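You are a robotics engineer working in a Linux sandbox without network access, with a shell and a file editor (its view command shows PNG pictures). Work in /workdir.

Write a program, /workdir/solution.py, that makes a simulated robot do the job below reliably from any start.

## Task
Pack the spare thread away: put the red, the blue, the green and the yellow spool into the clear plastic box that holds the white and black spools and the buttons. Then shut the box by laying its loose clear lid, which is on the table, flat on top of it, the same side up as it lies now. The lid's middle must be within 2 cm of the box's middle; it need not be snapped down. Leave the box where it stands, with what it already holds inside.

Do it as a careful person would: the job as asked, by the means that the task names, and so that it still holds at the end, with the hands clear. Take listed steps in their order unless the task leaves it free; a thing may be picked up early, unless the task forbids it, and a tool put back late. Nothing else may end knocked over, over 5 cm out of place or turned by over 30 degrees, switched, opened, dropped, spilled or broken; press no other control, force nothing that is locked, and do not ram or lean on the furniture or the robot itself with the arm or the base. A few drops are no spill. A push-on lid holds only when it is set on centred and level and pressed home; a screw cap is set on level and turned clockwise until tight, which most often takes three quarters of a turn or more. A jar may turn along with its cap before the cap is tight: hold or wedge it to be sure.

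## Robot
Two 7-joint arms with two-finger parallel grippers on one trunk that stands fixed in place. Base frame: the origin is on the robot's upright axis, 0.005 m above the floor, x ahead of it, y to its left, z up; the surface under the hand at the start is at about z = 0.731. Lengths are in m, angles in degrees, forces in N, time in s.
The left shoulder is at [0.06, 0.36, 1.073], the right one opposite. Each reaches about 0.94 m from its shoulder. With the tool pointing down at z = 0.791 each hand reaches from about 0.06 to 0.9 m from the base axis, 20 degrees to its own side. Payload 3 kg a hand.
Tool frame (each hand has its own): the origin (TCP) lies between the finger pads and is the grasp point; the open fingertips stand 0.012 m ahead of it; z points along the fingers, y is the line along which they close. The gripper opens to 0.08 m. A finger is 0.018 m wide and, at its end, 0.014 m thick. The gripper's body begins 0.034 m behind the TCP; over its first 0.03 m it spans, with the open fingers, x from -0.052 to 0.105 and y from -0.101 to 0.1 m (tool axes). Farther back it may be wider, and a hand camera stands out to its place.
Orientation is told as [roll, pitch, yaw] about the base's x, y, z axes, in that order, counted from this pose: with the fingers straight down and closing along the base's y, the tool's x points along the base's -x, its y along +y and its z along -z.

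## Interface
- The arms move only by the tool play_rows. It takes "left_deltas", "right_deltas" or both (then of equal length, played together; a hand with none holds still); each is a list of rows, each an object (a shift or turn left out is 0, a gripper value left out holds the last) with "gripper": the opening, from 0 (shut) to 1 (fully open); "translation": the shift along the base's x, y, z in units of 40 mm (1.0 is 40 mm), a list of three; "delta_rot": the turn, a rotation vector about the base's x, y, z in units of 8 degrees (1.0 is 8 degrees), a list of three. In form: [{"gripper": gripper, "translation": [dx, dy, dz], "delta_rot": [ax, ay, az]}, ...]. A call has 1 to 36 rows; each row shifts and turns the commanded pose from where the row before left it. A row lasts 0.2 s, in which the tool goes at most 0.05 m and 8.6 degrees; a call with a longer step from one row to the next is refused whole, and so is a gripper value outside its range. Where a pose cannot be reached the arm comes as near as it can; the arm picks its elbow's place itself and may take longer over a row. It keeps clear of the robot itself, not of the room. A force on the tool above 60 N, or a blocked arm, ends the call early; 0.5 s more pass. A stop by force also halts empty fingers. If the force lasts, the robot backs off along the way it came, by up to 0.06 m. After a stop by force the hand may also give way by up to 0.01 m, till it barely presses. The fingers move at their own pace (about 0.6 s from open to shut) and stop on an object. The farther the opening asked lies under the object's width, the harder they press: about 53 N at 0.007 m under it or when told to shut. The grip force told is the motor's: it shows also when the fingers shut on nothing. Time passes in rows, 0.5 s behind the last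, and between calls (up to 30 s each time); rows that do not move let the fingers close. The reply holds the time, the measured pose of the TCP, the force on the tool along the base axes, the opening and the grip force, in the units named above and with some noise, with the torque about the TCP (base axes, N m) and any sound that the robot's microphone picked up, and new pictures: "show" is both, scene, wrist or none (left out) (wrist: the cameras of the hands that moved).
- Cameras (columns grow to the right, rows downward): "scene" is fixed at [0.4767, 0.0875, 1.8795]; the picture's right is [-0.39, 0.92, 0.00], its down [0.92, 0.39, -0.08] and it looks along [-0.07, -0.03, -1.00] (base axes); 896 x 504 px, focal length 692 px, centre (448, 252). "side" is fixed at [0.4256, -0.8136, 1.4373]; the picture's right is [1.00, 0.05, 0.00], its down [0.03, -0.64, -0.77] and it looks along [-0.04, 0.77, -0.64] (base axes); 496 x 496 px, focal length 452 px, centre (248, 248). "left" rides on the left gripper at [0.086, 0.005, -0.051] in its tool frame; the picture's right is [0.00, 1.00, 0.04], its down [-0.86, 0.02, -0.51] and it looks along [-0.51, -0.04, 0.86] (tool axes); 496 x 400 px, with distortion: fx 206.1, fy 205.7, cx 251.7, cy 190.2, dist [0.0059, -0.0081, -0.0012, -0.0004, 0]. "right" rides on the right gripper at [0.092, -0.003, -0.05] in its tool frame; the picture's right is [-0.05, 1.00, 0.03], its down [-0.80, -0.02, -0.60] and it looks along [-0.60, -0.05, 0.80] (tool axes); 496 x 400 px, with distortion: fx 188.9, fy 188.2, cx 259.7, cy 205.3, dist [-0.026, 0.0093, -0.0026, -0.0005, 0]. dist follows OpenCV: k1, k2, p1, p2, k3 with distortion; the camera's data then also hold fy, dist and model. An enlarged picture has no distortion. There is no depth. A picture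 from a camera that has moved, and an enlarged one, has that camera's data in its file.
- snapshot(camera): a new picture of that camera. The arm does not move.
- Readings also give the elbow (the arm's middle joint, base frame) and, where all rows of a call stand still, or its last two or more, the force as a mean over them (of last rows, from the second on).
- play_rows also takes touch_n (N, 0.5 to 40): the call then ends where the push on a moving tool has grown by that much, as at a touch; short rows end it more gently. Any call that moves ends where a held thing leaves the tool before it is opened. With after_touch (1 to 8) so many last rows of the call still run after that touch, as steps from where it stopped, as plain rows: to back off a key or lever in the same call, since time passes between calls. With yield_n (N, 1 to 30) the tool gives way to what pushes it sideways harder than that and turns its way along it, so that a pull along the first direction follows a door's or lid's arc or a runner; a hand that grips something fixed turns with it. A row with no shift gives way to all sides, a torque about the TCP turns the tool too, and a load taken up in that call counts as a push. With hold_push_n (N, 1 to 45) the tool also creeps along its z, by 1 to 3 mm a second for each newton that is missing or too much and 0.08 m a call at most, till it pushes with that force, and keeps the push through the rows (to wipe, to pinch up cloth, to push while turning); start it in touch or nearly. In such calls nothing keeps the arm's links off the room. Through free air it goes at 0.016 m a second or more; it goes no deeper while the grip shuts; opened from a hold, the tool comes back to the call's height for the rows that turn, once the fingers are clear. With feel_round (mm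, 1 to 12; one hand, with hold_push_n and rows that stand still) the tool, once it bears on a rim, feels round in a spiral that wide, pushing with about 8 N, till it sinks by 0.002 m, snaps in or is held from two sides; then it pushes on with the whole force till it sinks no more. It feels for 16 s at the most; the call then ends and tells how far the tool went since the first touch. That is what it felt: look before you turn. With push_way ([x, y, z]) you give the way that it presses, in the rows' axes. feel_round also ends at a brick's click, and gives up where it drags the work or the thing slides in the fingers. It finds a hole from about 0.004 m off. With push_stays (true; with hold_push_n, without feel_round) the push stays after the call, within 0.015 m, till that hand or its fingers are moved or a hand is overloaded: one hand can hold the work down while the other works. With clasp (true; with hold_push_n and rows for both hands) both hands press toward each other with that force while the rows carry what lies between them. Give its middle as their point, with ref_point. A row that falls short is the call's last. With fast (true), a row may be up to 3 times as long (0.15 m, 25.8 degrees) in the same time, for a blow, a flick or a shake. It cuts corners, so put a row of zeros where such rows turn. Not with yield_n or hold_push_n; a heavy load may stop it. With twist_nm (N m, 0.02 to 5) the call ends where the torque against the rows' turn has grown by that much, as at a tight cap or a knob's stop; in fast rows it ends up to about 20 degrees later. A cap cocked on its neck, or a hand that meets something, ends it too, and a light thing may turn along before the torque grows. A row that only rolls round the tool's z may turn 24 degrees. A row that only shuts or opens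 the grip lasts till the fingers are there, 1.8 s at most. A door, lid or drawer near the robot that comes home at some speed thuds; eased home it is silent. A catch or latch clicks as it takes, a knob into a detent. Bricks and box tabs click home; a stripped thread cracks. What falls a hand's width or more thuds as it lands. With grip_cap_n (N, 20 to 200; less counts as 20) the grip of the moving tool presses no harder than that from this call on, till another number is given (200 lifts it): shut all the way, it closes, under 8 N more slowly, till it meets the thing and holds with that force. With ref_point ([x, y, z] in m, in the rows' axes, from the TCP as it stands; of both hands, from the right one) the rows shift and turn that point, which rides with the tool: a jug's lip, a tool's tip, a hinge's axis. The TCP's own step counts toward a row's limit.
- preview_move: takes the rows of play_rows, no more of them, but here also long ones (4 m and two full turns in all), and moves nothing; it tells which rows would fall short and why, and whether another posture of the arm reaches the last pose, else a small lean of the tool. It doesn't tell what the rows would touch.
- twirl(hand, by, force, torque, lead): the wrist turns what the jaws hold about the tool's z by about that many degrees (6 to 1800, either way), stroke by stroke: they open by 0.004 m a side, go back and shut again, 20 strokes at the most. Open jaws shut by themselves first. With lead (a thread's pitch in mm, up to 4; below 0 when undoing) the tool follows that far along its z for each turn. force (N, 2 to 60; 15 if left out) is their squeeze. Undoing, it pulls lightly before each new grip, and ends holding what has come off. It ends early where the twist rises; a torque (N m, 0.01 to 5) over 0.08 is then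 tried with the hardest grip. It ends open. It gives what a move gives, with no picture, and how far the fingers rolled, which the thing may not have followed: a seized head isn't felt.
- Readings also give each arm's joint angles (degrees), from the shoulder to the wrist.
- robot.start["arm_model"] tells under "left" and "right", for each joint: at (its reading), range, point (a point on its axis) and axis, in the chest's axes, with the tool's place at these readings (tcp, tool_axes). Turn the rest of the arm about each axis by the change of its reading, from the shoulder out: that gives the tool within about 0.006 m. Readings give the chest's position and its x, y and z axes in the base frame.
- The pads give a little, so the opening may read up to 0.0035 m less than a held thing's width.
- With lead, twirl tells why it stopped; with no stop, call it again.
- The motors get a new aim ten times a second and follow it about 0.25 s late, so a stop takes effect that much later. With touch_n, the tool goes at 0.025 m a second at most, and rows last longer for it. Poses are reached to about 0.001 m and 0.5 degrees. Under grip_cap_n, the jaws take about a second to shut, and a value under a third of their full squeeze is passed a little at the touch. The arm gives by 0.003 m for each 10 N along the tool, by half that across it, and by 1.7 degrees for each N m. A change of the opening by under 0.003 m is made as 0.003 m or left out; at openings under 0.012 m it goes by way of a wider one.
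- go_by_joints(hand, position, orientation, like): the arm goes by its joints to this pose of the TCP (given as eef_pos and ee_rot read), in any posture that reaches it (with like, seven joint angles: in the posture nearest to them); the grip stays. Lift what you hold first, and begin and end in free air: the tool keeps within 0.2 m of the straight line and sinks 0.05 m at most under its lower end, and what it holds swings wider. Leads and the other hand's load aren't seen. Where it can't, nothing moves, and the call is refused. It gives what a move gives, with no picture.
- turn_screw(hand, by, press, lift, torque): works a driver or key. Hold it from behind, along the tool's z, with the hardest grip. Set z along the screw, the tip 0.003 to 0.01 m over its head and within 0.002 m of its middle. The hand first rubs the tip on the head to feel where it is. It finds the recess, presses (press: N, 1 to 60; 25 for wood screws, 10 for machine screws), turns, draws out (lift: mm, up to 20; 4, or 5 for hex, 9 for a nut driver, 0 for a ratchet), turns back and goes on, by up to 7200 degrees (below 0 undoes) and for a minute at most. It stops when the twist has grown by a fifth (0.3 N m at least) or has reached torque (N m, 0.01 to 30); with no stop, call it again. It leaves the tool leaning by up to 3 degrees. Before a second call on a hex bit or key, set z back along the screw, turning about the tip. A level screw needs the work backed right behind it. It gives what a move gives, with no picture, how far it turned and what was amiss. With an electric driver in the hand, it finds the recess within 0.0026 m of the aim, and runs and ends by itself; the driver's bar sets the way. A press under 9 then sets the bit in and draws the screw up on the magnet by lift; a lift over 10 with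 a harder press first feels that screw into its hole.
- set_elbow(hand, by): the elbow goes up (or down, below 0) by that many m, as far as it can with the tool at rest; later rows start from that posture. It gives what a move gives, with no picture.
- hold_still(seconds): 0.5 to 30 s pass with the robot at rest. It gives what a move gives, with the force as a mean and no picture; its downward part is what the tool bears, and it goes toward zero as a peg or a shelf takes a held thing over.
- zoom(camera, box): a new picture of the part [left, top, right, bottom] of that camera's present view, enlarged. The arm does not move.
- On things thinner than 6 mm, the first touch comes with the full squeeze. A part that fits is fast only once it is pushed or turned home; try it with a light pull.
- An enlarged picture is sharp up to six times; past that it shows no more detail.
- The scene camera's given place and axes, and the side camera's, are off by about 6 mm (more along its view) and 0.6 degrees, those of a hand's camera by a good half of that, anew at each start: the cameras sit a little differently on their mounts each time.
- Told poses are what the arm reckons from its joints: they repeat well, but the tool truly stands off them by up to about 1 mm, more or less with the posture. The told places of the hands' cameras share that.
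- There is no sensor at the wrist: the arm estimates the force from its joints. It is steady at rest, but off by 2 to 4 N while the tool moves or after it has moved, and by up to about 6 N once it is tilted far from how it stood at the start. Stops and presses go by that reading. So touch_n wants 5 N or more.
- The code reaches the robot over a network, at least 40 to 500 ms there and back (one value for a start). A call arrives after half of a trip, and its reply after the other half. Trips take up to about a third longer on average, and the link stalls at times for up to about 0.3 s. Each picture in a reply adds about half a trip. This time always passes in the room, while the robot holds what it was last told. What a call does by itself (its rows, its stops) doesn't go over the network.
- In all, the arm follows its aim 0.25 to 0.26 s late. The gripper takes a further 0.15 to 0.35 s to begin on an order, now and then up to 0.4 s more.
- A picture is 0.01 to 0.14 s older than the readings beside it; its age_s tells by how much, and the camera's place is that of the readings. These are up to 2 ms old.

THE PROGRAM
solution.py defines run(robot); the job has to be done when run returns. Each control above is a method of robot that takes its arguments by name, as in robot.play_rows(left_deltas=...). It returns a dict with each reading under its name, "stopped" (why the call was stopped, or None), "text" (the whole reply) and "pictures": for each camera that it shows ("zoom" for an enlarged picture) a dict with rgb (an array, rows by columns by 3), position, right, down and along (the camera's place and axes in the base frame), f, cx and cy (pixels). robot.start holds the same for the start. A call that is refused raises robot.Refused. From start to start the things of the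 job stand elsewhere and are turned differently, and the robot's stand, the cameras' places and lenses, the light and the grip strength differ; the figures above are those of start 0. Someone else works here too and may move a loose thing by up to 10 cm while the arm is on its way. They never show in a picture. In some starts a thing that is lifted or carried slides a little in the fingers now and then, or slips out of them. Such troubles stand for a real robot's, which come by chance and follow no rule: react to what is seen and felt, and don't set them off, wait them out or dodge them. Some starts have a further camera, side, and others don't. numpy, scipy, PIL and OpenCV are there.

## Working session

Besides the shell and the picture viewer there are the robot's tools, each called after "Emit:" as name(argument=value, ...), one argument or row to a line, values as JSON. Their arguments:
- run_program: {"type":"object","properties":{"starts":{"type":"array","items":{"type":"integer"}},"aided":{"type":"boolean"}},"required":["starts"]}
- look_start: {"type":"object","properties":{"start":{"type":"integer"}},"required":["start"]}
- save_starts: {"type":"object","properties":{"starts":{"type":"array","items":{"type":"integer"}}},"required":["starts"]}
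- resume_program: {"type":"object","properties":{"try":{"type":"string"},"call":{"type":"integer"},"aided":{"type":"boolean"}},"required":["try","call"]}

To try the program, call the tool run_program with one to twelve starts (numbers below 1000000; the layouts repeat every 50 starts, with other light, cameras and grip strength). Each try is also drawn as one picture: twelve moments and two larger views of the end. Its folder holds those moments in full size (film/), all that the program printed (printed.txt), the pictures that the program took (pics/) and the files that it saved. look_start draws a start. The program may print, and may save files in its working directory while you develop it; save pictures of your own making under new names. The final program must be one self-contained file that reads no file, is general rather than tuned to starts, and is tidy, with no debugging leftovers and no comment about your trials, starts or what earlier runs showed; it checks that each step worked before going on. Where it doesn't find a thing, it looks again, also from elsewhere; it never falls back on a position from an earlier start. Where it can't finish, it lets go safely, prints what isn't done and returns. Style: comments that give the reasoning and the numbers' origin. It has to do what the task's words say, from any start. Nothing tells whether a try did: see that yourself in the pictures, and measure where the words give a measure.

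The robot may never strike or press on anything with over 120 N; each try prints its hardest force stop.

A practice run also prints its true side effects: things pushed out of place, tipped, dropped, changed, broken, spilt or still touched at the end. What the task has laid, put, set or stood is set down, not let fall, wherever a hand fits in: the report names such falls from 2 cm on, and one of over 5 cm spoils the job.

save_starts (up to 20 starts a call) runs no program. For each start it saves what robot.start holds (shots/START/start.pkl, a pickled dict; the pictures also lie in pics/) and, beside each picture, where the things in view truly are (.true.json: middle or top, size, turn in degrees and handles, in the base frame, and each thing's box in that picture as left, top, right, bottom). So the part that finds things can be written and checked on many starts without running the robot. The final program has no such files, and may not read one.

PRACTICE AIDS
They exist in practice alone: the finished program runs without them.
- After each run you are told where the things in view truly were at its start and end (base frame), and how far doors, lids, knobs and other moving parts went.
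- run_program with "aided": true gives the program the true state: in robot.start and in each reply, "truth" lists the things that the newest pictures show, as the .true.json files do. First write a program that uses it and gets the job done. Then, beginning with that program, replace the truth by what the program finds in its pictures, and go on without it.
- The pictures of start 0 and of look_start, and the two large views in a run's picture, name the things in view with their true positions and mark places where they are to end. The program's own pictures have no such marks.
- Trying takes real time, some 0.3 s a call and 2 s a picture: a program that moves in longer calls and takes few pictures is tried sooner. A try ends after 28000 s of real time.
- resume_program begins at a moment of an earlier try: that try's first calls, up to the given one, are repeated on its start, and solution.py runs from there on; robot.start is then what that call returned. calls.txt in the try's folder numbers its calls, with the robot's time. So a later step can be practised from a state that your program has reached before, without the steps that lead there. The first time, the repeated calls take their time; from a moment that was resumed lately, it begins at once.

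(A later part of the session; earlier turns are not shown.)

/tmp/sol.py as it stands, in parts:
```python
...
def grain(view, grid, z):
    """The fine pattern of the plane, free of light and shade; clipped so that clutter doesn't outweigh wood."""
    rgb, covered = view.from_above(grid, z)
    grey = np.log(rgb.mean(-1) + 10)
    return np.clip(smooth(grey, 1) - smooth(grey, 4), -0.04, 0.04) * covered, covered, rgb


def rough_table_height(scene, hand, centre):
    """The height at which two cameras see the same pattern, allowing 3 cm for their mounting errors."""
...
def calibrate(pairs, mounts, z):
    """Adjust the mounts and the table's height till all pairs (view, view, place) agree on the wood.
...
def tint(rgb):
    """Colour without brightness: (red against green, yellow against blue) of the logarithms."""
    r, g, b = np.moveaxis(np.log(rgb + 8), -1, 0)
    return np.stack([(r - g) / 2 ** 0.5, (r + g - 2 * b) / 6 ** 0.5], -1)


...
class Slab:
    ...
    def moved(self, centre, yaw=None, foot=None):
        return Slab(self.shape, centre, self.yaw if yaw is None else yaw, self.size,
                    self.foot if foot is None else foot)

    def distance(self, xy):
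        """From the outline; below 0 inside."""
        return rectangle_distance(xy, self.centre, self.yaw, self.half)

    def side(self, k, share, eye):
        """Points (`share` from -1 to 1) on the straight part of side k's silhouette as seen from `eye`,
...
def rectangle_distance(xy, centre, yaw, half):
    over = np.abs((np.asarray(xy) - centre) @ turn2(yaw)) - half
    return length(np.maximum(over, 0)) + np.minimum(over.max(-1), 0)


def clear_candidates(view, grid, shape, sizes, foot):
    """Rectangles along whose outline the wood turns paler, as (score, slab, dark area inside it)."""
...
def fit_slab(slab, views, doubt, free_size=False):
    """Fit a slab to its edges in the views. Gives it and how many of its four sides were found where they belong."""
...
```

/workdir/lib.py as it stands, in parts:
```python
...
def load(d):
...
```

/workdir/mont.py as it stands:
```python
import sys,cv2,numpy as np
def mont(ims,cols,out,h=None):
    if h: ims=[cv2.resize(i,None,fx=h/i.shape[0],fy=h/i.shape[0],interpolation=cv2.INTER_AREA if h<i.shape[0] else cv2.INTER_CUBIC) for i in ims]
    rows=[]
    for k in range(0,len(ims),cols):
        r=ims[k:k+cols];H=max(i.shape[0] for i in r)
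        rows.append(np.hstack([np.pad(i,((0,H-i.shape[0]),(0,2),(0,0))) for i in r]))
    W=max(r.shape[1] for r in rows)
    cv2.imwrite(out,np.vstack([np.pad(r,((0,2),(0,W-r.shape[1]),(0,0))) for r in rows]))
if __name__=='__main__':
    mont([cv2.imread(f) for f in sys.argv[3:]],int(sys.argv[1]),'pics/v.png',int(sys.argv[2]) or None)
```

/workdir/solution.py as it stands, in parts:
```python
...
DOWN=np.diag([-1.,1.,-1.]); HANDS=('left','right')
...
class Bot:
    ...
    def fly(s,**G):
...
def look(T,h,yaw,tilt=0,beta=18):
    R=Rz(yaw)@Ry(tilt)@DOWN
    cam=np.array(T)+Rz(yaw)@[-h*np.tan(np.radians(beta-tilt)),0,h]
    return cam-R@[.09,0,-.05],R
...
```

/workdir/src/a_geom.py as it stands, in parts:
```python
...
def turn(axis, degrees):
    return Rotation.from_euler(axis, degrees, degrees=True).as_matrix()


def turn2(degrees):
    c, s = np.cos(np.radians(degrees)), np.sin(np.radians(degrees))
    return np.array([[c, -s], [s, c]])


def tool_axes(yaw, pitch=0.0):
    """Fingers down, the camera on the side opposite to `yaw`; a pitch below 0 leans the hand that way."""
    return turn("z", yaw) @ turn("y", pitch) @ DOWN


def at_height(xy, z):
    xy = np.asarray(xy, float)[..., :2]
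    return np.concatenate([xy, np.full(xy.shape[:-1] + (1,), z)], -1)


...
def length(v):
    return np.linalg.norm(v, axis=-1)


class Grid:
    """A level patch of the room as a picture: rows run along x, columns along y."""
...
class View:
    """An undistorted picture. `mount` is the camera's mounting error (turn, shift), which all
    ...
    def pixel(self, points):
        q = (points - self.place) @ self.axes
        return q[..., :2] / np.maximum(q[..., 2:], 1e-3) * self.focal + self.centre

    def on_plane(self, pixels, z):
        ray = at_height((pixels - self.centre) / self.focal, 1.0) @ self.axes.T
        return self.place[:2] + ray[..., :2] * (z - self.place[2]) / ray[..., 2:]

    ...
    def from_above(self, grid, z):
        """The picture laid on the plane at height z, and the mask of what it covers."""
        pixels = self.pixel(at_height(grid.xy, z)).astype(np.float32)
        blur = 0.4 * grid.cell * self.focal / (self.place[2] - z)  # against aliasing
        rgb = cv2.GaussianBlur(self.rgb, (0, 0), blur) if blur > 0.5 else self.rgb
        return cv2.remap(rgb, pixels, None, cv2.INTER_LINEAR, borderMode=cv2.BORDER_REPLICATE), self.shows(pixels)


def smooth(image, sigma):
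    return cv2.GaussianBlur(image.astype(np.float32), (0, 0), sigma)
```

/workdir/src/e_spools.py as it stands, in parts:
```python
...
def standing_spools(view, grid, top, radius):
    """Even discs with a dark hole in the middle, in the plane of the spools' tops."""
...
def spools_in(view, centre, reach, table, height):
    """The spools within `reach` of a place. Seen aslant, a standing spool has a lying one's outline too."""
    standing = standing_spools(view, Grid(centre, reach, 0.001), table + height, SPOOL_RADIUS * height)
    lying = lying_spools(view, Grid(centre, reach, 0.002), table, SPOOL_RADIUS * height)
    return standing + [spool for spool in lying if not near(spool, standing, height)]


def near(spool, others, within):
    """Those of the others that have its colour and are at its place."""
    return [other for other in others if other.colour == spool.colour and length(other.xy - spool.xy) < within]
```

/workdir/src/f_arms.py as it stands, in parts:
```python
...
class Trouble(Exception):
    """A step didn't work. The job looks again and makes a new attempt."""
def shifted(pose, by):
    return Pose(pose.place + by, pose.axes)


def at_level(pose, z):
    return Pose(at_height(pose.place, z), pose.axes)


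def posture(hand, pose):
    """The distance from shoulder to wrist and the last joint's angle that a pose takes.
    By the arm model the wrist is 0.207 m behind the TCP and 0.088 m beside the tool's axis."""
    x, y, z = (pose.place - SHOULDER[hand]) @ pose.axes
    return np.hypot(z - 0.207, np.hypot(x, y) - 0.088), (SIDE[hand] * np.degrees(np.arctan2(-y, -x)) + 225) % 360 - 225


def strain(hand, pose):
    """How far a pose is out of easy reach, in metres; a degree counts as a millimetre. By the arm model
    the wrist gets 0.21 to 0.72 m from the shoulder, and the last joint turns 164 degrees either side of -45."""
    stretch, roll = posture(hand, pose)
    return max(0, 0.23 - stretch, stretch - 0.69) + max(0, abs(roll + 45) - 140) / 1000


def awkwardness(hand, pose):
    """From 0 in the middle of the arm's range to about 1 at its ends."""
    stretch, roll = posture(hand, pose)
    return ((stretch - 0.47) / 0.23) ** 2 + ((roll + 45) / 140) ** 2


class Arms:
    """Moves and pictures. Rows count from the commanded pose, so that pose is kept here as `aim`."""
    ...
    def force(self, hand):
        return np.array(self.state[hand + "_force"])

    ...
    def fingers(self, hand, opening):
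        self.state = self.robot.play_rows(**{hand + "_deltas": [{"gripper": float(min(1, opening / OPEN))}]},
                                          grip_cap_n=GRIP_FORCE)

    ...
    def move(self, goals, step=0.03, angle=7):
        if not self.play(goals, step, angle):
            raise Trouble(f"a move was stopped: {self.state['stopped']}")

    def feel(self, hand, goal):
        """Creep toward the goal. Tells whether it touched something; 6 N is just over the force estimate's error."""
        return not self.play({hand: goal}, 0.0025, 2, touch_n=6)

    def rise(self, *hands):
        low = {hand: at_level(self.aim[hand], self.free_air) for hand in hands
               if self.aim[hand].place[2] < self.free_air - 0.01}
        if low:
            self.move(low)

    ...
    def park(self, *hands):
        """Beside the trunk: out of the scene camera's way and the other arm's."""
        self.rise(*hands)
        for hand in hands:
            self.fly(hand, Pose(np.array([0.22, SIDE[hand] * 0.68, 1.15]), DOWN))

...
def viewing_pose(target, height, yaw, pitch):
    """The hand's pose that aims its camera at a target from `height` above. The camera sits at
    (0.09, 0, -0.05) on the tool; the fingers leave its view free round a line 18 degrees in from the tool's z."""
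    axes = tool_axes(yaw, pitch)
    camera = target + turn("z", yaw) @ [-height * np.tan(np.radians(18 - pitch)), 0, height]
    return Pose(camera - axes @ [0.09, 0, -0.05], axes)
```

```bash
cd /workdir && cat > src/g_plan.py <<'E'

# ---------------------------------------------------------------- planning

# The underside of the gripper's body and of its camera, in the tool frame, from the robot's description.
BODY_POINTS = np.array([(x, y, -0.034) for x in np.linspace(-0.05, 0.05, 5) for y in np.linspace(-0.1, 0.1, 11)]
                       + [(x, y, z) for x, z in ((0.08, -0.034), (0.105, -0.034), (0.125, -0.06)) for y in (-0.03, 0, 0.03)])


def finger_points(opening):
    """The fingers' outline in the tool frame: 14 mm thick at the tips and twice that at the body."""
    return np.array([(x, side * (opening / 2 + share * thick), z)
                     for z, thick in ((0.012, 0.014), (-0.007, 0.019), (-0.034, 0.028))
                     for x in (-0.01, 0.01) for side in (-1, 1) for share in (0, 0.5, 1)])


def edge_pose(lid, k, out, lean=8):
    """Both open fingertips `out` from side k of the lid, at half its thickness, with the camera outward.
    Leaning out a little, the fingers meet the lid with their very tips."""
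    direction = lid.yaw + 90 * k
    axes = tool_axes(direction + 180, -lean)
    contact = at_height(lid.centre + turn2(direction)[:, 0] * (lid.half[k % 2] + out), lid.foot + 0.004)
    return Pose(contact - axes @ [-0.009, 0, 0.012], axes)


def clasp_poses(lid, out):
    """The lid is wider than a gripper opens, so it is carried between the two hands, by its short sides."""
    return {"left": edge_pose(lid, 0, out), "right": edge_pose(lid, 2, out)}


class Room:
    """What is known of the table and the things on it, and where the hands fit among them."""

    def __init__(self):
        self.table = self.box = self.spool_height = None
        self.inside, self.outside = [], []  # spools
        self.litter = np.zeros((0, 2))  # points of the box's floor that aren't bare

    def missing(self):
        return [colour for colour in THREADS if not any(spool.colour == colour for spool in self.inside)]

    def from_spool(self, spool, xy):
        radius = SPOOL_RADIUS * self.spool_height
        if spool.axis is None:
            return length(xy - spool.xy) - radius
        return rectangle_distance(xy, spool.xy, spool.axis, [self.spool_height / 2, radius])

    def clearance(self, pose, opening, spools=()):
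        """The hand's distance from box, spools and table. Heights are the better known, so they count threefold."""
        points = np.r_[BODY_POINTS, finger_points(opening)] @ pose.axes.T + pose.place
        xy, z = points[:, :2], points[:, 2]
        gaps = [np.maximum(self.box.distance(xy), 3 * (z - self.box.top)), 3 * (z[:len(BODY_POINTS)] - self.table)]
        gaps += [np.maximum(self.from_spool(spool, xy), 3 * (z - self.table - self.spool_height)) for spool in spools]
        return min(gap.min() for gap in gaps)

    def grips(self, spool):
        """The ways to take a spool, as (pose, width). The gripper's body doesn't fit into the box,
        so a spool is taken high up: then it reaches the floor before the body reaches the rim."""
        radius = SPOOL_RADIUS * self.spool_height
        if spool.axis is None:
            levels = np.maximum(self.box.top - np.array([0.035, 0.030]), self.table + self.spool_height - 0.012)
            return [(Pose(at_height(spool.xy, z), tool_axes(yaw)), 2 * radius) for z in levels for yaw in range(0, 360, 5)]
        turns = [(tool_axes(spool.axis + 90 * k, pitch), k % 2) for k in range(4) for pitch in (0, 20, 35)]
        return [(Pose(at_height(spool.xy, self.table + radius) - 0.006 * axes[:, 2], axes),
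                 self.spool_height if by_ends else 2 * radius) for axes, by_ends in turns]

    def best_grip(self, spool):
        """(hand, pose, width): room counts first, up to 12 mm; then an upright, deep and narrow grip in easy reach."""
        others = [other for other in self.outside if other.colour != spool.colour]

        def merit(hand, pose, width):
            beyond = posture(hand, Pose(at_height(self.box.centre, self.box.top), DOWN))[0] - 0.62
            return (min(self.clearance(pose, width + 0.022, others), 0.012) - strain(hand, pose) - max(beyond, 0)
                    - 0.002 * awkwardness(hand, pose) - 0.2 * pose.place[2] - 0.05 * width - 0.02 * pose.axes[2, 2])

        return max(((hand, *grip) for hand in HANDS for grip in self.grips(spool)), key=lambda choice: merit(*choice))

    def best_spot(self, hand, grip, radius, opening):
        """The pose that sets a held spool down in the box with the most room round it and the opening fingers."""
        spots = Grid(self.box.centre, 0.13, 0.003).xy.reshape(-1, 2)
        spots = spots[self.box.distance(spots) < -radius]
        # The walls lean in and are rounded at the floor, which takes 12 mm all round.
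        own = np.min([-self.box.distance(spots) - 0.012] + [self.from_spool(s, spots) for s in self.inside], 0) - radius
        # Fingers pass over the buttons, but the spool needs bare floor, with 5 mm to spare.
        on_litter = np.maximum(radius + 0.005 - length(spots[:, None] - self.litter).min(1, initial=1), 0)
        choices = []
        for degrees in range(-150, 151, 10):
            pose = Pose(at_height(self.box.centre, grip.place[2] + BOX_FLOOR), turn("z", degrees) @ grip.axes)
            if abs(posture(hand, pose)[1] - posture(hand, grip)[1]) > 140:
                continue  # the way there would cross the last joint's stop
            points = finger_points(opening)
            xy, tips = spots[:, None] + (points @ tool_axes(yaw_of(pose)).T)[:, :2], points[:, 2] > -0.01
            room = np.min([own, -self.box.distance(xy).max(1) - 0.004]
                          + [self.from_spool(spool, xy[:, tips]).min(1) for spool in self.inside if spool.axis is None], 0)
            merit = room - 2 * on_litter - strain(hand, pose) - 0.002 * awkwardness(hand, pose) - 1e-5 * abs(degrees)
            choices.append((merit.max(), Pose(at_height(spots[merit.argmax()], pose.place[2]), tool_axes(yaw_of(pose)))))
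        return max(choices, key=lambda choice: choice[0])[1]

    def fault(self, hand, pose):
        """By how much an open hand lacks room or reach there, or on its way down past the shoulder's level."""
        passing = at_level(pose, max(pose.place[2], SHOULDER[hand][2] - 0.207))
        return max(0.006 - self.clearance(pose, OPEN), 0) + max(strain(hand, pose), strain(hand, passing))

    def clasp_fault(self, lid):
        return sum(self.fault(hand, pose) for hand, pose in clasp_poses(lid, 0.014).items())

    def best_push(self, lid):
        """The first push, as (hand, from, to), of the shortest slide to a place where both hands get at the lid.
        None where no slide helps. Sideways the lid only goes away from the robot, as the table ends on its side."""
        def pushes(k, distance):
            starts = [(hand, edge_pose(lid, k, 0.016, lean)) for hand in HANDS for lean in (8, -35)]
            way = -at_height(turn2(lid.yaw + 90 * k)[:, 0], 0.0) * (distance + 0.016)
            return [(self.fault(hand, pose) + self.fault(hand, shifted(pose, way)) + 1e-4 * awkwardness(hand, pose),
                     (hand, pose, shifted(pose, way))) for hand, pose in starts]

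        choices = [(20 * self.clasp_fault(lid), None)]
        away = np.sign(turn2(lid.yaw)[0, 1])
        for slide in [np.array([u, away * v]) / 100 for u in range(-16, 21) for v in range(7) if u or v]:
            cost = 20 * self.clasp_fault(lid.moved(lid.centre + turn2(lid.yaw) @ slide)) + np.abs(slide) @ [1, 3]
            for axis in np.flatnonzero(slide):
                choices += [(cost + 0.03 * np.count_nonzero(slide) + 20 * fault, push)
                            for fault, push in pushes(axis + 2 * (slide[axis] > 0), abs(slide[axis]))]
        return min(choices, key=lambda choice: choice[0])[1]

    def lid_path(self, lid):
        """Twelve stations from over the lid's place to over the box. The lid may turn either way,
        and the way bows out from the robot as far as the right arm needs to pass its own shoulder."""
        def path(degrees, bow):
            return [lid.moved(lid.centre + t * (self.box.centre - lid.centre) + [bow * np.sin(np.pi * t ** 0.6), 0],
                              lid.yaw + t * degrees, self.box.top + 0.02) for t in np.linspace(0, 1, 12)]

        def cost(degrees, bow):
            strains = [strain(hand, pose) for at in path(degrees, bow) for hand, pose in clasp_poses(at, 0).items()]
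            return 10 * sum(strains) + abs(bow - max(0.45 - lid.centre[0], 0)) + abs(degrees - 25) / 1000

        least = (self.box.yaw - lid.yaw) % 180
        return path(*min(((degrees, bow) for degrees in (least, least - 180) for bow in np.arange(0, 0.17, 0.02)),
                         key=lambda choice: cost(*choice)))


def yaw_of(pose):
    return np.degrees(np.arctan2(-pose.axes[0, 1], pose.axes[1, 1]))

E
cat > src/h_job.py <<'E'

# --------------------------------------------------------------------- job

class Job:
    def __init__(self, robot):
        self.arms, self.room = Arms(robot), Room()
        self.tried = []  # spools as they were seen before each attempt to take one

    # ------------------------------------------------------------- looking

    def survey(self):
        """Find the table's height and the cameras' mounting errors from the wood's grain."""
        arms = self.arms
        arms.park(*HANDS)
        places = {hand: np.array([0.52, 0.31 * SIDE[hand]]) for hand in HANDS}
        scene, guesses = arms.look("scene"), []
        for hand in HANDS:  # from the height at which the hands park, as the table's isn't known yet
            arms.fly(hand, viewing_pose(at_height(places[hand], 0.8), 0.4, 0, 25))
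            guesses.append(rough_table_height(scene, arms.look(hand), places[hand]))
        z = max(guesses, key=lambda guess: guess[1])[0]
        if not 0.62 < z < 0.92:
            raise Trouble("the table top wasn't made out")
        arms.free_air = z + 0.2
        arms.park(*HANDS)
        tiles = [arms.look("scene", np.array([0.52, y, z]), 0.2) for y in (0.36, 0, -0.36)]
        pairs, owners = [], []
        for hand, own_tiles in zip(HANDS, (tiles[:2], tiles[1:])):
            # Turning the hand between pictures tells a mount's error from an error in the height.
            for yaw, pitch in ((0, 25), (50, 0), (-60, 20), (-125, 0)):
                arms.fly(hand, viewing_pose(at_height(places[hand], z), 0.33, SIDE[hand] * yaw, pitch))
                view = arms.look(hand)
                pairs += [(view, tile, places[hand]) for tile in own_tiles]
            arms.park(hand)
        self.room.table, agreeing = calibrate(pairs, arms.mounts, z)
        if np.reshape(agreeing, (2, -1)).sum(1).min() < 40:
            for mount in arms.mounts.values():
                mount[:] = 0
            raise Trouble("the cameras don't agree on the table top")

    def overhead_views(self, hand, target, height, radius, offsets=(-0.045, 0.045)):
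        """Pictures from straight above a place. Two that are a little apart have their glare in different spots."""
        self.arms.park(OTHER[hand])
        poses = [Pose(target + height * UP - axes @ [0.09, 0, -0.05], axes) for axes in (tool_axes(yaw, 30) for yaw in range(0, 360, 15))]
        pose = min(poses, key=lambda pose: awkwardness(hand, pose))
        views = []
        for offset in offsets:
            self.arms.fly(hand, shifted(pose, offset * pose.axes[:, 1]))
            views.append(self.arms.look(hand, target, radius))
        return views

    def lookouts(self, enlarged):
        """Views of the table as (view, middle, reach): the scene camera's first, then the hands'."""
        places = [np.array([0.52, y, self.room.table]) for y in (0.36, 0, -0.36)]
        for place in places if enlarged else places[1:2]:
            self.arms.park(*HANDS)
            yield (self.arms.look("scene", place, 0.25), place, 0.3) if enlarged else (self.arms.look("scene"), place, (0.34, 0.75))
        for y in (0.4, 0.13, -0.13, -0.4):
            place = np.array([0.5, y, self.room.table])
            yield self.overhead_views("left" if y > 0 else "right", place, 0.42, 0.3, [0])[0], place, 0.33

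    def clear_thing_near(self, guess, views, sizes):
        """The box or the lid as close views show it round a guess, or None."""
        grid = Grid(guess.centre, 0.19, 0.003)
        found = [entry for view in views for entry in clear_candidates(view, grid, guess.shape, sizes, guess.foot)
                 if length(entry[1].centre - guess.centre) < 0.04]
        fits = [fit_slab(slab, views, 0.006, len(sizes) > 1) for _, slab, _ in sorted(found, key=lambda entry: -entry[0])]
        slab, sides = max(fits, key=lambda fit: fit[1], default=(None, 0))
        return slab if sides >= 3 else None

    def inspect_box(self, guess):
        """Measure the box and what it holds from above. Tells whether it is there, with spools in it."""
        room = self.room
        views = self.overhead_views("left", at_height(guess.centre, guess.top), 0.28, 0.17)
        box = self.clear_thing_near(guess, views, BOX_LENGTHS)
        if box is None:
            return False
        floor, height = room.table + BOX_FLOOR, room.spool_height or SPOOL_HEIGHT * box.size
        first, second = ([spool for spool in spools_in(view, box.centre, 0.16, floor, height) if box.distance(spool.xy) < -0.01]
                         for view in views)
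        inside = first + [spool for spool in second if not near(spool, first, 0.015)]
        if not inside:
            return False
        if room.spool_height is None:
            height = meeting_height(views, first, second, floor + height) - floor
        room.box, room.inside, room.spool_height, room.litter = box, inside, height, floor_litter(views, box)
        return True

    def find_box(self):
        for view, middle, reach in self.lookouts(enlarged=False):
            found = clear_candidates(view, Grid(middle, reach, 0.003), BOX, BOX_LENGTHS, self.room.table)
            # The black spool alone darkens 4 square centimetres; the empty lid has nothing dark in it.
            if any(self.inspect_box(slab) for _, slab, dark in found[:3] if dark > 2e-4):
                return
        raise Trouble("the box wasn't found")

    def note_spools(self, view, middle, reach):
        """Bring the list of spools that are still to be packed up to date, newest first. Gives those seen."""
        room = self.room
        seen = [spool for spool in spools_in(view, middle, reach, room.table, room.spool_height)
                if spool.colour in room.missing() and room.box.distance(spool.xy) > 0]
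        room.outside = seen + [spool for spool in room.outside if not near(spool, seen, 0.03)]
        return seen

    def next_spool(self):
        """A spool to pack. What merely looks like one fails the close look and so goes to the back of the queue."""
        def queue():
            return sorted(self.room.outside, key=lambda spool: (len(near(spool, self.tried, 0.02)), spool.axis is not None))

        def fresh():
            return {spool.colour for spool in queue() if len(near(spool, self.tried, 0.02)) < 2}

        if not any(spool.axis is None for spool in self.room.outside):
            for count, lookout in enumerate(self.lookouts(enlarged=True)):
                self.note_spools(*lookout)
                if count >= 1 and fresh():
                    break
        if not self.room.outside:
            raise Trouble("no spool was found")
        return queue()[0]

    # -------------------------------------------------------------- spools

    def reach_for(self, spool):
        """Bring open fingers to just over a spool, looking twice on the way down, as it may have been moved."""
        arms, room = self.arms, self.room
        for _ in range(4):
            hand, grip, width = room.best_grip(spool)
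            arms.park(OTHER[hand])
            arms.fly(hand, shifted(grip, 0.1 * UP))
            arms.fingers(hand, width + 0.022)
            for above in (0.1, 0.04):
                arms.move({hand: shifted(grip, above * UP)}, step=0.02)
                middle = at_height(spool.xy, room.table + room.spool_height / 2)
                seen = near(spool, self.note_spools(arms.look(hand, middle, 0.075), middle, 0.13), 0.13)
                if not seen:
                    raise Trouble(f"the {spool.colour} spool isn't where it was seen")
                before, spool = spool, min(seen, key=lambda other: length(other.xy - middle[:2]))
                if not same_lie(before, spool):
                    break
                grip = shifted(grip, at_height(spool.xy - before.xy, 0.0))
            else:
                arms.move({hand: shifted(grip, 0.035 * UP)})
                return spool, hand, grip, width
        raise Trouble(f"the {spool.colour} spool doesn't stay in place")

    def set_down(self, hand, pose):
        """Lower a spool till it stands. It may have slid down in the fingers, so the last 25 mm are felt."""
        arms = self.arms
        arms.move({hand: shifted(pose, 0.025 * UP)}, step=0.015)
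        for _ in range(2):  # an early stop may be the force estimate's noise
            if arms.pose(hand).place[2] > pose.place[2] + 0.003:
                arms.feel(hand, shifted(pose, -0.004 * UP))
        arms.fingers(hand, arms.gap(hand) + 0.010)
        arms.move({hand: shifted(arms.aim[hand], 0.04 * UP)}, step=0.008)

    def box_in_place(self, view):
        """Whether a spool that stood in the box shows where it stood; if so, nobody has moved the box."""
        room = self.room
        seen = standing_spools(view, Grid(room.box.centre, 0.13, 0.001), room.table + BOX_FLOOR + room.spool_height,
                               SPOOL_RADIUS * room.spool_height)
        return any(near(spool, room.inside, 0.007) for spool in seen)

    def pack(self, spool):
        arms, room = self.arms, self.room
        self.tried.append(spool)
        spool, hand, grip, width = self.reach_for(spool)
        radius = room.spool_height * (SPOOL_RADIUS if spool.axis is None else 0.53)
        spot = room.best_spot(hand, grip, radius, width + 0.010)
        for _ in range(2):
            if not arms.feel(hand, grip):
                break
        if arms.pose(hand).place[2] > grip.place[2] + 0.005:
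            raise Trouble(f"the fingers met something on their way to the {spool.colour} spool")
        arms.fingers(hand, 0)
        carry = grip.place[2] + room.box.top - room.table + 0.02  # the spool's foot 2 cm over the rim
        try:
            if abs(arms.gap(hand) - width) > 0.007:
                raise Trouble(f"the grip missed the {spool.colour} spool")
            arms.move({hand: at_level(grip, carry)}, step=0.02)
            arms.move({hand: at_level(spot, carry)})
            self.box_in_place(arms.look(hand, at_height(room.box.centre, room.box.top - 0.03), 0.13))
            if arms.gap(hand) < width / 2:
                raise Trouble(f"the {spool.colour} spool slipped out")
            self.set_down(hand, spot)
        except Trouble:
            if arms.gap(hand) > width / 2:  # still held: back to where it came from
                arms.move({hand: at_level(arms.aim[hand], carry)})
                arms.move({hand: at_level(grip, carry)})
                self.set_down(hand, grip)
            raise

    def pack_spools(self):
        room = self.room
        room.outside = []
        self.find_box()
        while room.missing():
            missing = len(room.missing())
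            spool = self.next_spool()
            self.pack(spool)
            if not self.inspect_box(room.box) or len(room.missing()) >= missing:
                raise Trouble(f"the {spool.colour} spool doesn't show in the box")
            room.outside = [other for other in room.outside if other.colour in room.missing()]

    # ----------------------------------------------------------------- lid

    def find_lid(self):
        room, sizes = self.room, [LID_TO_BOX * self.room.box.size]
        for view, middle, reach in self.lookouts(enlarged=False):
            found = clear_candidates(view, Grid(middle, reach, 0.003), LID, sizes, room.table)
            for guess in [slab for _, slab, _ in found if room.box.distance(slab.centre) > 0.04][:2]:
                hand = "left" if guess.centre[1] > 0 else "right"
                lid = self.clear_thing_near(guess, self.overhead_views(hand, at_height(guess.centre, guess.top), 0.3, 0.18), sizes)
                if lid:
                    return lid.moved(lid.centre, lid.yaw % 180)
        raise Trouble("the lid wasn't found")

    def touch_table(self, hand, pose):
        """Feel for the table beside the thin lid. Gives the shift that puts the fingertips a millimetre over it."""
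        arms = self.arms
        for _ in range(2):
            arms.feel(hand, shifted(pose, -0.007 * UP))
            above = arms.pose(hand).place[2] - pose.place[2]
            if above < 0.003:
                arms.move({hand: shifted(pose, (above + 0.0015) * UP)})
                return (above + 0.0015) * UP
        raise Trouble("a finger came down on the lid or on something else")

    def push_lid(self, hand, start, end):
        arms = self.arms
        arms.park(OTHER[hand])
        arms.fingers(hand, OPEN)
        arms.fly(hand, shifted(start, 0.025 * UP))
        level = self.touch_table(hand, start)
        arms.move({hand: shifted(end, level)}, step=0.006)
        arms.move({hand: shifted(end, level + 0.012 * (start.place - end.place) / length(start.place - end.place))})

    def squeeze(self, lid, idle):
        """The force with which the hands press the lid between them."""
        push = {hand: (self.arms.force(hand) - idle[hand])[:2] @ turn2(lid.yaw)[:, 0] for hand in HANDS}
        return (push["left"] - push["right"]) / 2

    def lay_lid(self, lid):
        arms, room = self.arms, self.room
        for hand, pose in reversed(clasp_poses(lid, 0.014).items()):
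            arms.fingers(hand, OPEN)
            arms.fly(hand, shifted(pose, 0.16 * UP))
        lid, sides = fit_slab(lid, [arms.look(hand, at_height(lid.centre, lid.top), 0.15) for hand in HANDS], 0.006)
        if sides < 3:
            raise Trouble("the lid isn't where it was seen")
        beside = clasp_poses(lid, 0.014)
        arms.move({hand: shifted(pose, 0.02 * UP) for hand, pose in beside.items()}, step=0.02)
        level = {hand: self.touch_table(hand, pose) for hand, pose in beside.items()}
        idle = {hand: arms.force(hand) for hand in HANDS}

        def hold(at, out, step):
            arms.move({hand: shifted(pose, level[hand]) for hand, pose in clasp_poses(at, out).items()}, step, 1.5)

        for out in (-0.004, -0.0055, -0.007, -0.0085):
            hold(lid, out, 0.002)
            if self.squeeze(lid, idle) > 12:
                break
        else:
            hold(lid, 0.014, 0.004)
            raise Trouble("the lid isn't between the hands")
        for at in room.lid_path(lid):
            hold(at, out, 0.006)
            if self.squeeze(at, idle) < 5:
                raise Trouble("the lid slipped out")
        at = at.moved(at.centre, foot=room.box.top - 0.002)
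        hold(at, out, 0.002)
        hold(at, 0.016, 0.002)

    def close_box(self):
        for _ in range(4):
            lid = self.find_lid()
            push = self.room.best_push(lid) if self.room.clasp_fault(lid) > 0.002 else None
            if push is None:
                break
            self.push_lid(*push)
        else:
            raise Trouble("the lid couldn't be slid to where both hands get at it")
        self.lay_lid(lid)
        self.arms.rise(*HANDS)
        self.overhead_views("left", at_height(self.room.box.centre, self.room.box.top), 0.28, 0.18)


def run(robot):
    job = Job(robot)

    def attempt(step, times):
        for _ in range(times):
            try:
                step()
                return True
            except (Trouble, robot.Refused) as trouble:
                print("Looking again:", trouble)
        return False

    if not (attempt(job.survey, 3) and attempt(job.pack_spools, 10)):
        print(f"Not done: these spools aren't in the box: {', '.join(job.room.missing())}. The box is still open.")
    elif not attempt(job.close_box, 5):
        print("Not done: the spools are in the box, but the lid isn't on it.")
    attempt(lambda: job.arms.park(*HANDS), 2)
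E
cat >> src/e_spools.py <<'E'

def same_lie(a, b):
    """Whether two sightings agree well enough for a grip planned on one to suit the other."""
    if a.axis is None or b.axis is None:
        return a.axis is b.axis and length(a.xy - b.xy) < 0.007
    return abs((a.axis - b.axis + 90) % 180 - 90) <= 15 and length(a.xy - b.xy) < 0.009


def meeting_height(views, first, second, z):
    """The height, near z, at which two views' rays to the same spools' holes meet."""
    levels = z + np.linspace(-0.005, 0.005, 21)
    found = []
    for pair in [(a, b) for a in first for b in near(a, second, 0.005) if a.axis is None and b.axis is None]:
        a, b = (np.array([view.on_plane(view.pixel(at_height(spool.xy, z)), level) for level in levels])
                for view, spool in zip(views, pair))
        found.append(levels[length(a - b).argmin()])
    return np.median(found or [z])


def floor_litter(views, box):
    """The points of the box's floor that no view shows bare. Glare and shadows move with the camera; buttons don't."""
    grid = Grid(box.centre, 0.14, 0.002)
    litter = floor = box.distance(grid.xy) < -0.014
    for view in views:
        rgb = smooth(view.from_above(grid, box.foot + BOX_FLOOR)[0], 0.7)
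        bare = np.median(rgb[floor], 0)
        brightness = rgb.mean(-1) / bare.mean()
        litter = litter & ((length(tint(rgb) - tint(bare)) > 0.12) | (brightness < 0.55) | (brightness > 1.22))
    return grid.xy[ndimage.binary_opening(litter, iterations=2)]

E
cat > dev.py <<'E'


# ======================= development only
import pickle as _pk, time as _tm, traceback as _tb, sys as _sys
_run=run
_LOG=[];_T={}
def _r(v,n=3): return np.round(np.asarray(v,float),n).tolist()
class _Spy:
    def __init__(s,r):
        s.r=r;s.start=r.start;s.Refused=r.Refused;s.out=open('log.txt','w');s.clock=0;s.n=0;s.truth=r.start.get('truth',[]);s.last={}
    def p(s,*a): print(f'{s.n}|{s.clock}',*a,file=s.out,flush=True)
    def __getattr__(s,name):
        def f(**k):
            s.n+=1
            rep=getattr(s.r,name)(**k);s.clock=rep.get('clock',s.clock)
            if rep.get('stopped'): s.p('STOP',name,rep['stopped'][:100])
            for l in rep['text'].split('\n'):
                if 'reach' in l or 'sound' in l or 'heard' in l: s.p('TEXT',l[:200])
            if name=='zoom':
                fr=_sys._getframe(2);tag=fr.f_code.co_name
                if tag in('overhead_views','lookouts','<listcomp>'): tag=fr.f_back.f_code.co_name
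                s.truth=rep.get('truth',[])
                pic=dict(rep['pictures']['zoom']);pic['rgb']=cv2.imencode('.png',pic['rgb'])[1]
                _LOG.append(dict(cam=k['camera'],tag=tag,pic=pic,truth=s.truth,n=s.n))
            return rep
        return f
def run(robot):
    spy=_Spy(robot);G=globals();J={}
    def tru(n): return [t for t in spy.truth if t['name']==n]
    def serr(s):
        if s is None: return None
        t=tru('clear sewing box' if s.shape is BOX else 'sewing box lid')
        if not t: return _r([*s.centre,s.yaw,s.size],4)
        t=t[0];return 'err',_r(np.r_[(s.centre-t['centre'][:2])*1000,(s.yaw-t['yaw']+90)%180-90,(s.size-t['size'][0])*1000],1)
    def sp(S):
        T=np.array([t['centre'][:2] for t in tru('thread spool')]).reshape(-1,2)
        return ' '.join(f"{(s.colour or '-')[0]}{'' if s.axis is None else 'L%d'%s.axis}({s.xy[0]:.3f},{s.xy[1]:.3f})"+(f"e{length(T-s.xy).min()*1000:.0f}" if len(T) else '') for s in S)
    def wrap(o,n,fn):
        f=G[n] if o is None else getattr(o,n)
        def g(*a,**k):
            r=f(*a,**k);spy.p(f'[{len(_LOG)-1}]',n,*fn(r,*a));return r
        if o is None: G[n]=g
        else: setattr(o,n,g)
    def hs(a,h): return h[0],_r(a.pose(h).place,4),a.state[h+'_force'],a.gap(h)
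    wrap(Job,'__init__',lambda r,j,_:[J.update(j=j)])
    wrap(None,'rough_table_height',lambda r,*a:[_r(r)])
    wrap(None,'calibrate',lambda r,*a:[_r(r[0],4),r[1]])
    wrap(None,'fit_slab',lambda r,*a:[serr(r[0]),r[1]])
    wrap(Job,'inspect_box',lambda r,j,g:[r,serr(j.room.box),sp(j.room.inside),_r(j.room.spool_height or 0,4),[t['size'][2] for t in tru('thread spool')][:1],len(j.room.litter),[t['foot_top_z'] for t in tru('clear sewing box')]])
    wrap(Job,'note_spools',lambda r,*a:[sp(r)])
    wrap(Room,'best_grip',lambda r,m,s:[sp([s]),r[0],_r(r[1].place),round(yaw_of(r[1])),_r(r[1].axes[2,2],2),'clear',_r(m.clearance(r[1],r[2]+.022,[o for o in m.outside if o.colour!=s.colour])),_r(posture(r[0],r[1]),2)])
    def spotinfo(r,m,h,g,rad,op):
        P=finger_points(op);xy=(P@r.axes.T+r.place)[:,:2]
        return [_r(r.place),round(yaw_of(r)),'own,wall,fing,litter',_r([min([m.from_spool(s,r.place[:2]) for s in m.inside])-rad,-m.box.distance(xy).max(),min([m.from_spool(s,xy[P[:,2]>-.01]).min() for s in m.inside]),length(m.litter-r.place[:2]).min(initial=1)-rad])]
    wrap(Room,'best_spot',spotinfo)
    wrap(Room,'best_push',lambda r,m,l:[_r(m.clasp_fault(l)),r and (r[0],_r(r[1].place),_r(r[2].place-r[1].place),_r(r[1].axes[2,2],2),_r(m.fault(r[0],r[1])))])
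    wrap(Room,'lid_path',lambda r,m,l:[_r(l.centre),_r(r[4].centre),_r(r[-1].centre),round(r[-1].yaw-l.yaw),_r(max(strain(h,p) for at in r for h,p in clasp_poses(at,0).items())),'fault',_r(m.clasp_fault(l))])
    wrap(Arms,'feel',lambda r,a,h,g:[r,h[0],_r((a.pose(h).place-g.place)*1000,1),a.state[h+'_force'],a.gap(h)])
    wrap(Job,'box_in_place',lambda r,*a:[r])
    wrap(Job,'squeeze',lambda r,j,l,i:[_r(r,1),*[_r(j.arms.force(h)-i[h],0) for h in HANDS]])
    #HOOK
    t0=_tm.process_time()
    try: _run(spy)
    except Exception: print(_tb.format_exc()[-700:])
    finally:
        spy.p('END cpu',round(_tm.process_time()-t0))
        _pk.dump(dict(log=_LOG,mounts=J['j'].arms.mounts,table=J['j'].room.table),open('log.pkl','wb'))
E
cat > build.sh <<'E'
#!/bin/bash
# build.sh [dev [hookfile]]
cd /workdir; cat src/*.py > solution.py
if [ "$1" = dev ]; then
  if [ -n "$2" ]; then sed "/#HOOK/r $2" dev.py >> solution.py; else cat dev.py >> solution.py; fi
fi
python -m pyflakes solution.py 2>/dev/null | head; python -c "import solution"
E
chmod +x build.sh; ./build.sh dev; python --version; nproc; df -h /workdir | tail -1
```

```text
Python 3.13.15
2
/dev/vda        252G  2.1G   80G   3% /
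```

Emit:
run_program(
  starts=[0,1],
  aided=true,
)

```text
start 0: the program ran to its end; ended at 372 s after 206 calls; force stops 0; side effects: none; picture: runs/009_start0/film.png
truly, at the start (base frame, m): thread spool middle [0.442, 0.45, 0.756], turned -69.0 degrees; clear sewing box middle [0.488, 0.099, 0.767], turned -87.0 degrees; thread spool middle [0.351, 0.429, 0.756], turned 15.0 degrees; thread spool middle [0.36, 0.21, 0.756], turned 68.0 degrees; thread spool middle [0.538, 0.345, 0.756], turned -36.0 degrees; sewing box lid middle [0.394, -0.355, 0.735], turned -87.0 degrees; lid middle [0.826, -0.081, 0.846], turned -113.0 degrees; cleaning brush middle [0.678, 0.002, 0.739], turned 3.0 degrees; small steel dish middle [0.688, -0.083, 0.745], turned -68.0 degrees; thread spool middle [0.507, 0.1, 0.76], turned -87.0 degrees; coat button middle [0.506, 0.024, 0.736], turned -87.0 degrees; cross-head screwdriver middle [0.653, 0.067, 0.736], turned 7.0 degrees; coat button middle [0.504, 0.056, 0.736], turned -87.0 degrees; star screwdriver middle [0.666, 0.092, 0.736], turned 4.0 degrees; coat button middle [0.462, 0.022, 0.736], turned -87.0 degrees; coat button middle [0.461, 0.054, 0.736], turned -87.0 degrees
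truly, at the end (base frame, m): thread spool middle [0.464, 0.081, 0.76], turned -59.0 degrees; clear sewing box middle [0.488, 0.099, 0.767], turned -87.0 degrees; thread spool middle [0.491, 0.169, 0.76], turned -55.0 degrees; thread spool middle [0.486, 0.039, 0.76], turned 49.0 degrees; thread spool middle [0.5, 0.133, 0.76], turned -45.0 degrees; sewing box lid middle [0.49, 0.101, 0.808], turned -87.0 degrees
truly, parts that move: kitchen scale tare button slides from 0 (shut) to 2 (open) mm: -0 at the start, -0 to -0 on the way, -0 at the end; sim card drawer slides from 0 (shut) to 97 (open) mm: 0 at the start, 0 to 0 on the way, 0 at the end; multimeter dial turns from 0 (shut) to 100 (open) degrees: 0 at the start, 0 to 0 on the way, 0 at the end

start 1: the program ran to its end; ended at 771 s after 542 calls; force stops 0; side effects: none; picture: runs/009_start1/film.png
truly, at the start (base frame, m): thread spool middle [0.432, 0.376, 0.827], turned -69.0 degrees; clear sewing box middle [0.482, -0.062, 0.842], turned 78.0 degrees; thread spool middle [0.626, 0.388, 0.827], turned -62.0 degrees; thread spool middle [0.47, 0.183, 0.827], turned -169.0 degrees; thread spool middle [0.563, 0.375, 0.827], turned 37.0 degrees; sewing box lid middle [0.414, -0.395, 0.807], turned -94.0 degrees; thread spool middle [0.51, -0.11, 0.832], turned 78.0 degrees; thread spool middle [0.462, -0.057, 0.832], turned 78.0 degrees; coat button middle [0.523, -0.022, 0.809], turned 78.0 degrees; coat button middle [0.53, 0.012, 0.809], turned 78.0 degrees; small steel dish middle [0.748, -0.131, 0.818], turned -46.0 degrees; coat button middle [0.476, -0.012, 0.809], turned 78.0 degrees; cross-head screwdriver middle [0.736, 0.014, 0.808], turned -15.0 degrees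; coat button middle [0.483, 0.022, 0.809], turned 78.0 degrees; cleaning brush middle [0.808, -0.045, 0.812], turned -6.0 degrees; star screwdriver middle [0.765, 0.054, 0.808], turned -3.0 degrees
truly, at the end (base frame, m): thread spool middle [0.461, -0.123, 0.832], turned -149.0 degrees; clear sewing box middle [0.482, -0.062, 0.842], turned 79.0 degrees; thread spool middle [0.51, 0.012, 0.833], turned -122.0 degrees; thread spool middle [0.506, -0.032, 0.832], turned -100.0 degrees; thread spool middle [0.449, -0.001, 0.832], turned 57.0 degrees; sewing box lid middle [0.414, -0.395, 0.807], turned -94.0 degrees
truly, parts that move: kitchen scale tare button slides from 0 (shut) to 2 (open) mm: -0 at the start, -0 to -0 on the way, -0 at the end; multimeter dial turns from 0 (shut) to 100 (open) degrees: 0 at the start, 0 to 0 on the way, 0 at the end
Looking again: the lid wasn't found
Looking again: the lid wasn't found
Looking again: the lid wasn't found
Looking again: the lid wasn't found
Looking again: the lid wasn't found
Not done: the spools are in the box, but the lid isn't on it.
```

```bash
cd /workdir; grep -v squeeze runs/009_start0/log.txt | cut -c1-230 | awk 'NR<28 || NR>62'; echo; grep -E 'calibrate|best_spot' runs/009_start1/log.txt | cut -c1-200; tail -12 runs/009_start1/log.txt | cut -c1-200
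```

```text
0|0 [-1] __init__ None
6|10.8 [1] rough_table_height [0.724, 0.726]
9|16.0 [2] rough_table_height [0.732, 0.743]
40|66.7 [13] calibrate 0.7305 [101, 60, 103, 39, 106, 61, 95, 56, 94, 163, 50, 94, 96, 152, 78, 125]
47|82.9 [16] fit_slab ('err', [-4.1, -6.1, -0.7, -9.3]) 3
47|82.9 [16] fit_slab ('err', [0.0, 0.3, -0.5, 0.6]) 4
47|82.9 [16] inspect_box True ('err', [0.0, 0.3, -0.5, 0.6]) -(0.453,0.137)e1 -(0.508,0.100)e1 0.0495 [0.05] 462 [[0.731, 0.804]]
49|89.6 [17] note_spools b(0.351,0.429)e0 g(0.360,0.210)e0 r(0.442,0.450)e0 y(0.538,0.345)e0 rL0(0.640,0.060)e303
50|89.6 [18] note_spools g(0.360,0.210)e0
50|89.6 [18] best_grip g(0.360,0.210)e0 right [0.36, 0.21, 0.773] 110 -1.0 clear 0.012 [0.56, -47.72]
56|102.1 [19] note_spools g(0.360,0.209)e1
59|105.5 [20] note_spools g(0.359,0.210)e1
60|107.0 [20] best_spot [0.485, 0.039, 0.777] 90 own,wall,fing,litter [0.04, 0.021, 0.039, 0.004]
61|111.2 [20] feel False r [0.2, -0.1, 0.8] [1.9, 0.1, 0.7] 0.047
66|118.5 [21] box_in_place True
68|124.0 STOP play_rows stopped in row 12 (right hand): the force on the tool changed by as much as was asked; the commanded
68|124.0 [21] feel True r [-0.0, -0.2, 4.7] [0.9, -1.1, 0.3] 0.0251
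78|141.5 [23] fit_slab ('err', [0.1, 0.2, -0.5, 0.6]) 4
78|141.5 [23] fit_slab ('err', [0.1, 0.2, -0.4, 0.6]) 4
78|141.5 [23] inspect_box True ('err', [0.1, 0.2, -0.5, 0.6]) -(0.453,0.137)e1 g(0.486,0.040)e1 -(0.508,0.100)e1 0.0495 [0.05] 628 [[0.731, 0.804]]
78|141.5 [23] best_grip b(0.351,0.429)e0 left [0.351, 0.429, 0.768] -30 -1.0 clear 0.05 [0.23, -43.32]
84|152.2 [24] note_spools b(0.351,0.429)e0
87|155.5 [25] note_spools b(0.351,0.429)e0
88|157.0 [25] best_spot [0.491, 0.168, 0.772] -100 own,wall,fing,litter [0.025, 0.018, 0.015, 0.031]
89|161.2 [25] feel False l [-0.3, -0.3, 0.4] [-0.5, -2.1, 2.4] 0.047
94|169.9 [26] box_in_place True
96|175.4 STOP play_rows stopped in row 12 (left hand): the force on the tool changed by as much as was asked; the commanded 

40|61.5 [13] calibrate 0.8025 [154, 95, 101, 71, 143, 88, 128, 85, 63, 111, 45, 100, 62, 99, 80, 90]
60|99.2 [20] best_spot [0.503, -0.034, 0.842] 0 own,wall,fing,litter [0.025, 0.024, 0.02, 0.006]
88|143.8 [25] best_spot [0.458, -0.126, 0.851] -125 own,wall,fing,litter [0.03, 0.023, 0.02, 0.032]
115|186.3 [30] best_spot [0.449, -0.002, 0.842] -25 own,wall,fing,litter [0.035, 0.018, 0.016, 0.007]
143|230.2 [35] best_spot [0.512, 0.009, 0.851] -100 own,wall,fing,litter [0.018, 0.019, 0.015, 0.012]
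459|658.6 [136] fit_slab ('err', [10.0, 12.7, -0.1, -29.1]) 2
459|658.6 [136] fit_slab ('err', [8.1, -13.8, 0.0, -29.1]) 2
473|677.4 [141] fit_slab ('err', [9.8, 12.8, -0.1, -29.1]) 2
473|677.4 [141] fit_slab ('err', [7.9, -13.6, 0.0, -29.1]) 2
489|701.1 [146] fit_slab ('err', [185.3, 744.3, 11.5, -29.1]) 1
495|707.0 [148] fit_slab ('err', [241.0, 584.8, -63.3, -29.1]) 1
526|748.7 [158] fit_slab ('err', [8.1, -13.5, -0.1, -29.1]) 2
526|748.7 [158] fit_slab ('err', [9.9, 12.8, -0.1, -29.1]) 2
535|758.8 [161] fit_slab ('err', [9.9, 12.6, -0.1, -29.1]) 2
535|758.8 [161] fit_slab ('err', [8.1, -13.7, 0.0, -29.1]) 2
541|766.0 [163] fit_slab ('err', [207.7, 97.7, -23.2, -29.1]) 1
542|770.5 END cpu 58
```

```bash
cd /workdir && grep -E 'fit_slab|inspect' runs/009_start1/log.txt | head -16 | cut -c1-110; grep -v STOP runs/009_start0/log.txt | tail -22 | cut -c1-150
cat >> lib.py <<'E'
def ld(d):
    D=pickle.load(open(d+'/log.pkl','rb'))
    for l in D['log']:
        l['pic']['rgb']=cv2.imdecode(l['pic']['rgb'],1);l['v']=View(l['pic'],D['mounts'][l['cam']])
    return D['log'],D['table']
E
cat > showlog.py <<'E'
import sys,pickle
from mont import *
L=pickle.load(open(sys.argv[1]+'/log.pkl','rb'))['log']
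if len(sys.argv)==2: print(' '.join(f"{i}:{l['cam'][0]}-{l['tag']}" for i,l in enumerate(L)))
else: mont([cv2.imdecode(L[int(i)]['pic']['rgb'],1)[...,::-1] for i in sys.argv[4:]],int(sys.argv[2]),'pics/v.png',int(sys.argv[3]) or None)
E
python showlog.py runs/009_start1 3 0 15 16 19 20 37 38
```

```text
47|76.8 [16] fit_slab ('err', [-9.0, 19.4, 0.3, -26.9]) 4
47|76.8 [16] fit_slab ('err', [-5.1, 12.4, 0.3, -16.2]) 4
47|76.8 [16] inspect_box True ('err', [-9.0, 19.4, 0.3, -26.9]) -(0.461,-0.058)e1 -(0.510,-0.111)e1 0.0471 [0.
78|129.6 [23] fit_slab ('err', [0.1, -0.7, -0.5, 0.9]) 4
78|129.6 [23] fit_slab ('err', [-11.4, -14.1, -0.4, -21.1]) 4
78|129.6 [23] inspect_box True ('err', [0.1, -0.7, -0.5, 0.9]) -(0.461,-0.058)e1 g(0.506,-0.032)e1 -(0.510,-0.
105|172.4 [28] fit_slab ('err', [-8.8, 18.2, -0.5, -25.6]) 4
105|172.4 [28] fit_slab ('err', [-4.8, 11.0, -0.5, -14.9]) 4
105|172.4 [28] inspect_box True ('err', [-8.8, 18.2, -0.5, -25.6]) r(0.460,-0.124)e1 -(0.461,-0.059)e1 g(0.506
133|216.5 [33] fit_slab ('err', [0.1, -0.7, -0.5, 0.9]) 4
133|216.5 [33] fit_slab ('err', [-11.4, -13.9, -0.7, -21.0]) 4
133|216.5 [33] inspect_box True ('err', [0.1, -0.7, -0.5, 0.9]) y(0.449,-0.000)e1 r(0.461,-0.124)e1 -(0.462,-0
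161|259.8 [38] fit_slab ('err', [-8.6, 17.8, -0.6, -25.7]) 4
161|259.8 [38] fit_slab ('err', [-4.7, 10.7, -0.6, -15.0]) 4
161|259.8 [38] inspect_box True ('err', [-8.6, 17.8, -0.6, -25.7]) y(0.448,-0.000)e1 r(0.460,-0.124)e1 -(0.462
169|275.4 [41] fit_slab ('err', [9.8, 12.8, -0.0, -29.1]) 2
159|274.3 [38] fit_slab ('err', [0.1, 0.3, -0.5, 0.5]) 4
159|274.3 [38] inspect_box True ('err', [0.1, 0.3, -0.5, 0.5]) -(0.453,0.137)e1 r(0.465,0.082)e1 g(0.486,0.040)e1 b(0.491,0.170)e1 y(0.500,0.133)e1 -(
167|289.7 [41] fit_slab ('err', [-0.6, -0.6, -0.3, -2.8]) 4
167|289.7 [41] fit_slab ('err', [-0.5, -0.6, -0.3, -2.8]) 4
177|307.2 [43] fit_slab ('err', [-0.3, 0.3, -0.4, -2.8]) 4
179|312.9 [43] feel True l [0.6, -0.0, 6.1] [-0.2, -1.7, 1.5] 0.0799
181|316.9 [43] feel True r [0.4, 0.4, 5.9] [0.9, 0.6, -0.8] 0.0797
183|320.6 [43] squeeze 13.6 [-1.0, 14.0, 2.0] [0.0, -13.0, 0.0]
183|320.6 [43] lid_path [0.394, -0.355] [0.487, -0.19] [0.488, 0.099] 0 0.0 fault 0.0
184|324.5 [43] squeeze 15.4 [-1.0, 16.0, -0.0] [2.0, -15.0, -0.0]
185|327.5 [43] squeeze 13.5 [-2.0, 14.0, -1.0] [2.0, -12.0, 2.0]
186|329.9 [43] squeeze 14.7 [-1.0, 15.0, 0.0] [0.0, -14.0, 0.0]
187|332.2 [43] squeeze 14.5 [-1.0, 14.0, -0.0] [1.0, -15.0, 0.0]
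188|334.6 [43] squeeze 15.4 [-1.0, 16.0, -1.0] [3.0, -15.0, 2.0]
189|336.7 [43] squeeze 13.9 [0.0, 14.0, -2.0] [-1.0, -13.0, 2.0]
190|338.9 [43] squeeze 14.5 [-2.0, 15.0, 1.0] [0.0, -14.0, 2.0]
191|341.0 [43] squeeze 16.0 [-1.0, 16.0, -1.0] [0.0, -16.0, 0.0]
192|343.2 [43] squeeze 14.2 [-1.0, 14.0, -1.0] [2.0, -14.0, 2.0]
193|345.3 [43] squeeze 14.9 [-2.0, 14.0, -0.0] [1.0, -15.0, 3.0]
194|347.5 [43] squeeze 15.4 [0.0, 16.0, 0.0] [0.0, -15.0, 0.0]
195|349.6 [43] squeeze 14.9 [1.0, 15.0, 0.0] [2.0, -15.0, 2.0]
206|371.6 END cpu 26
```

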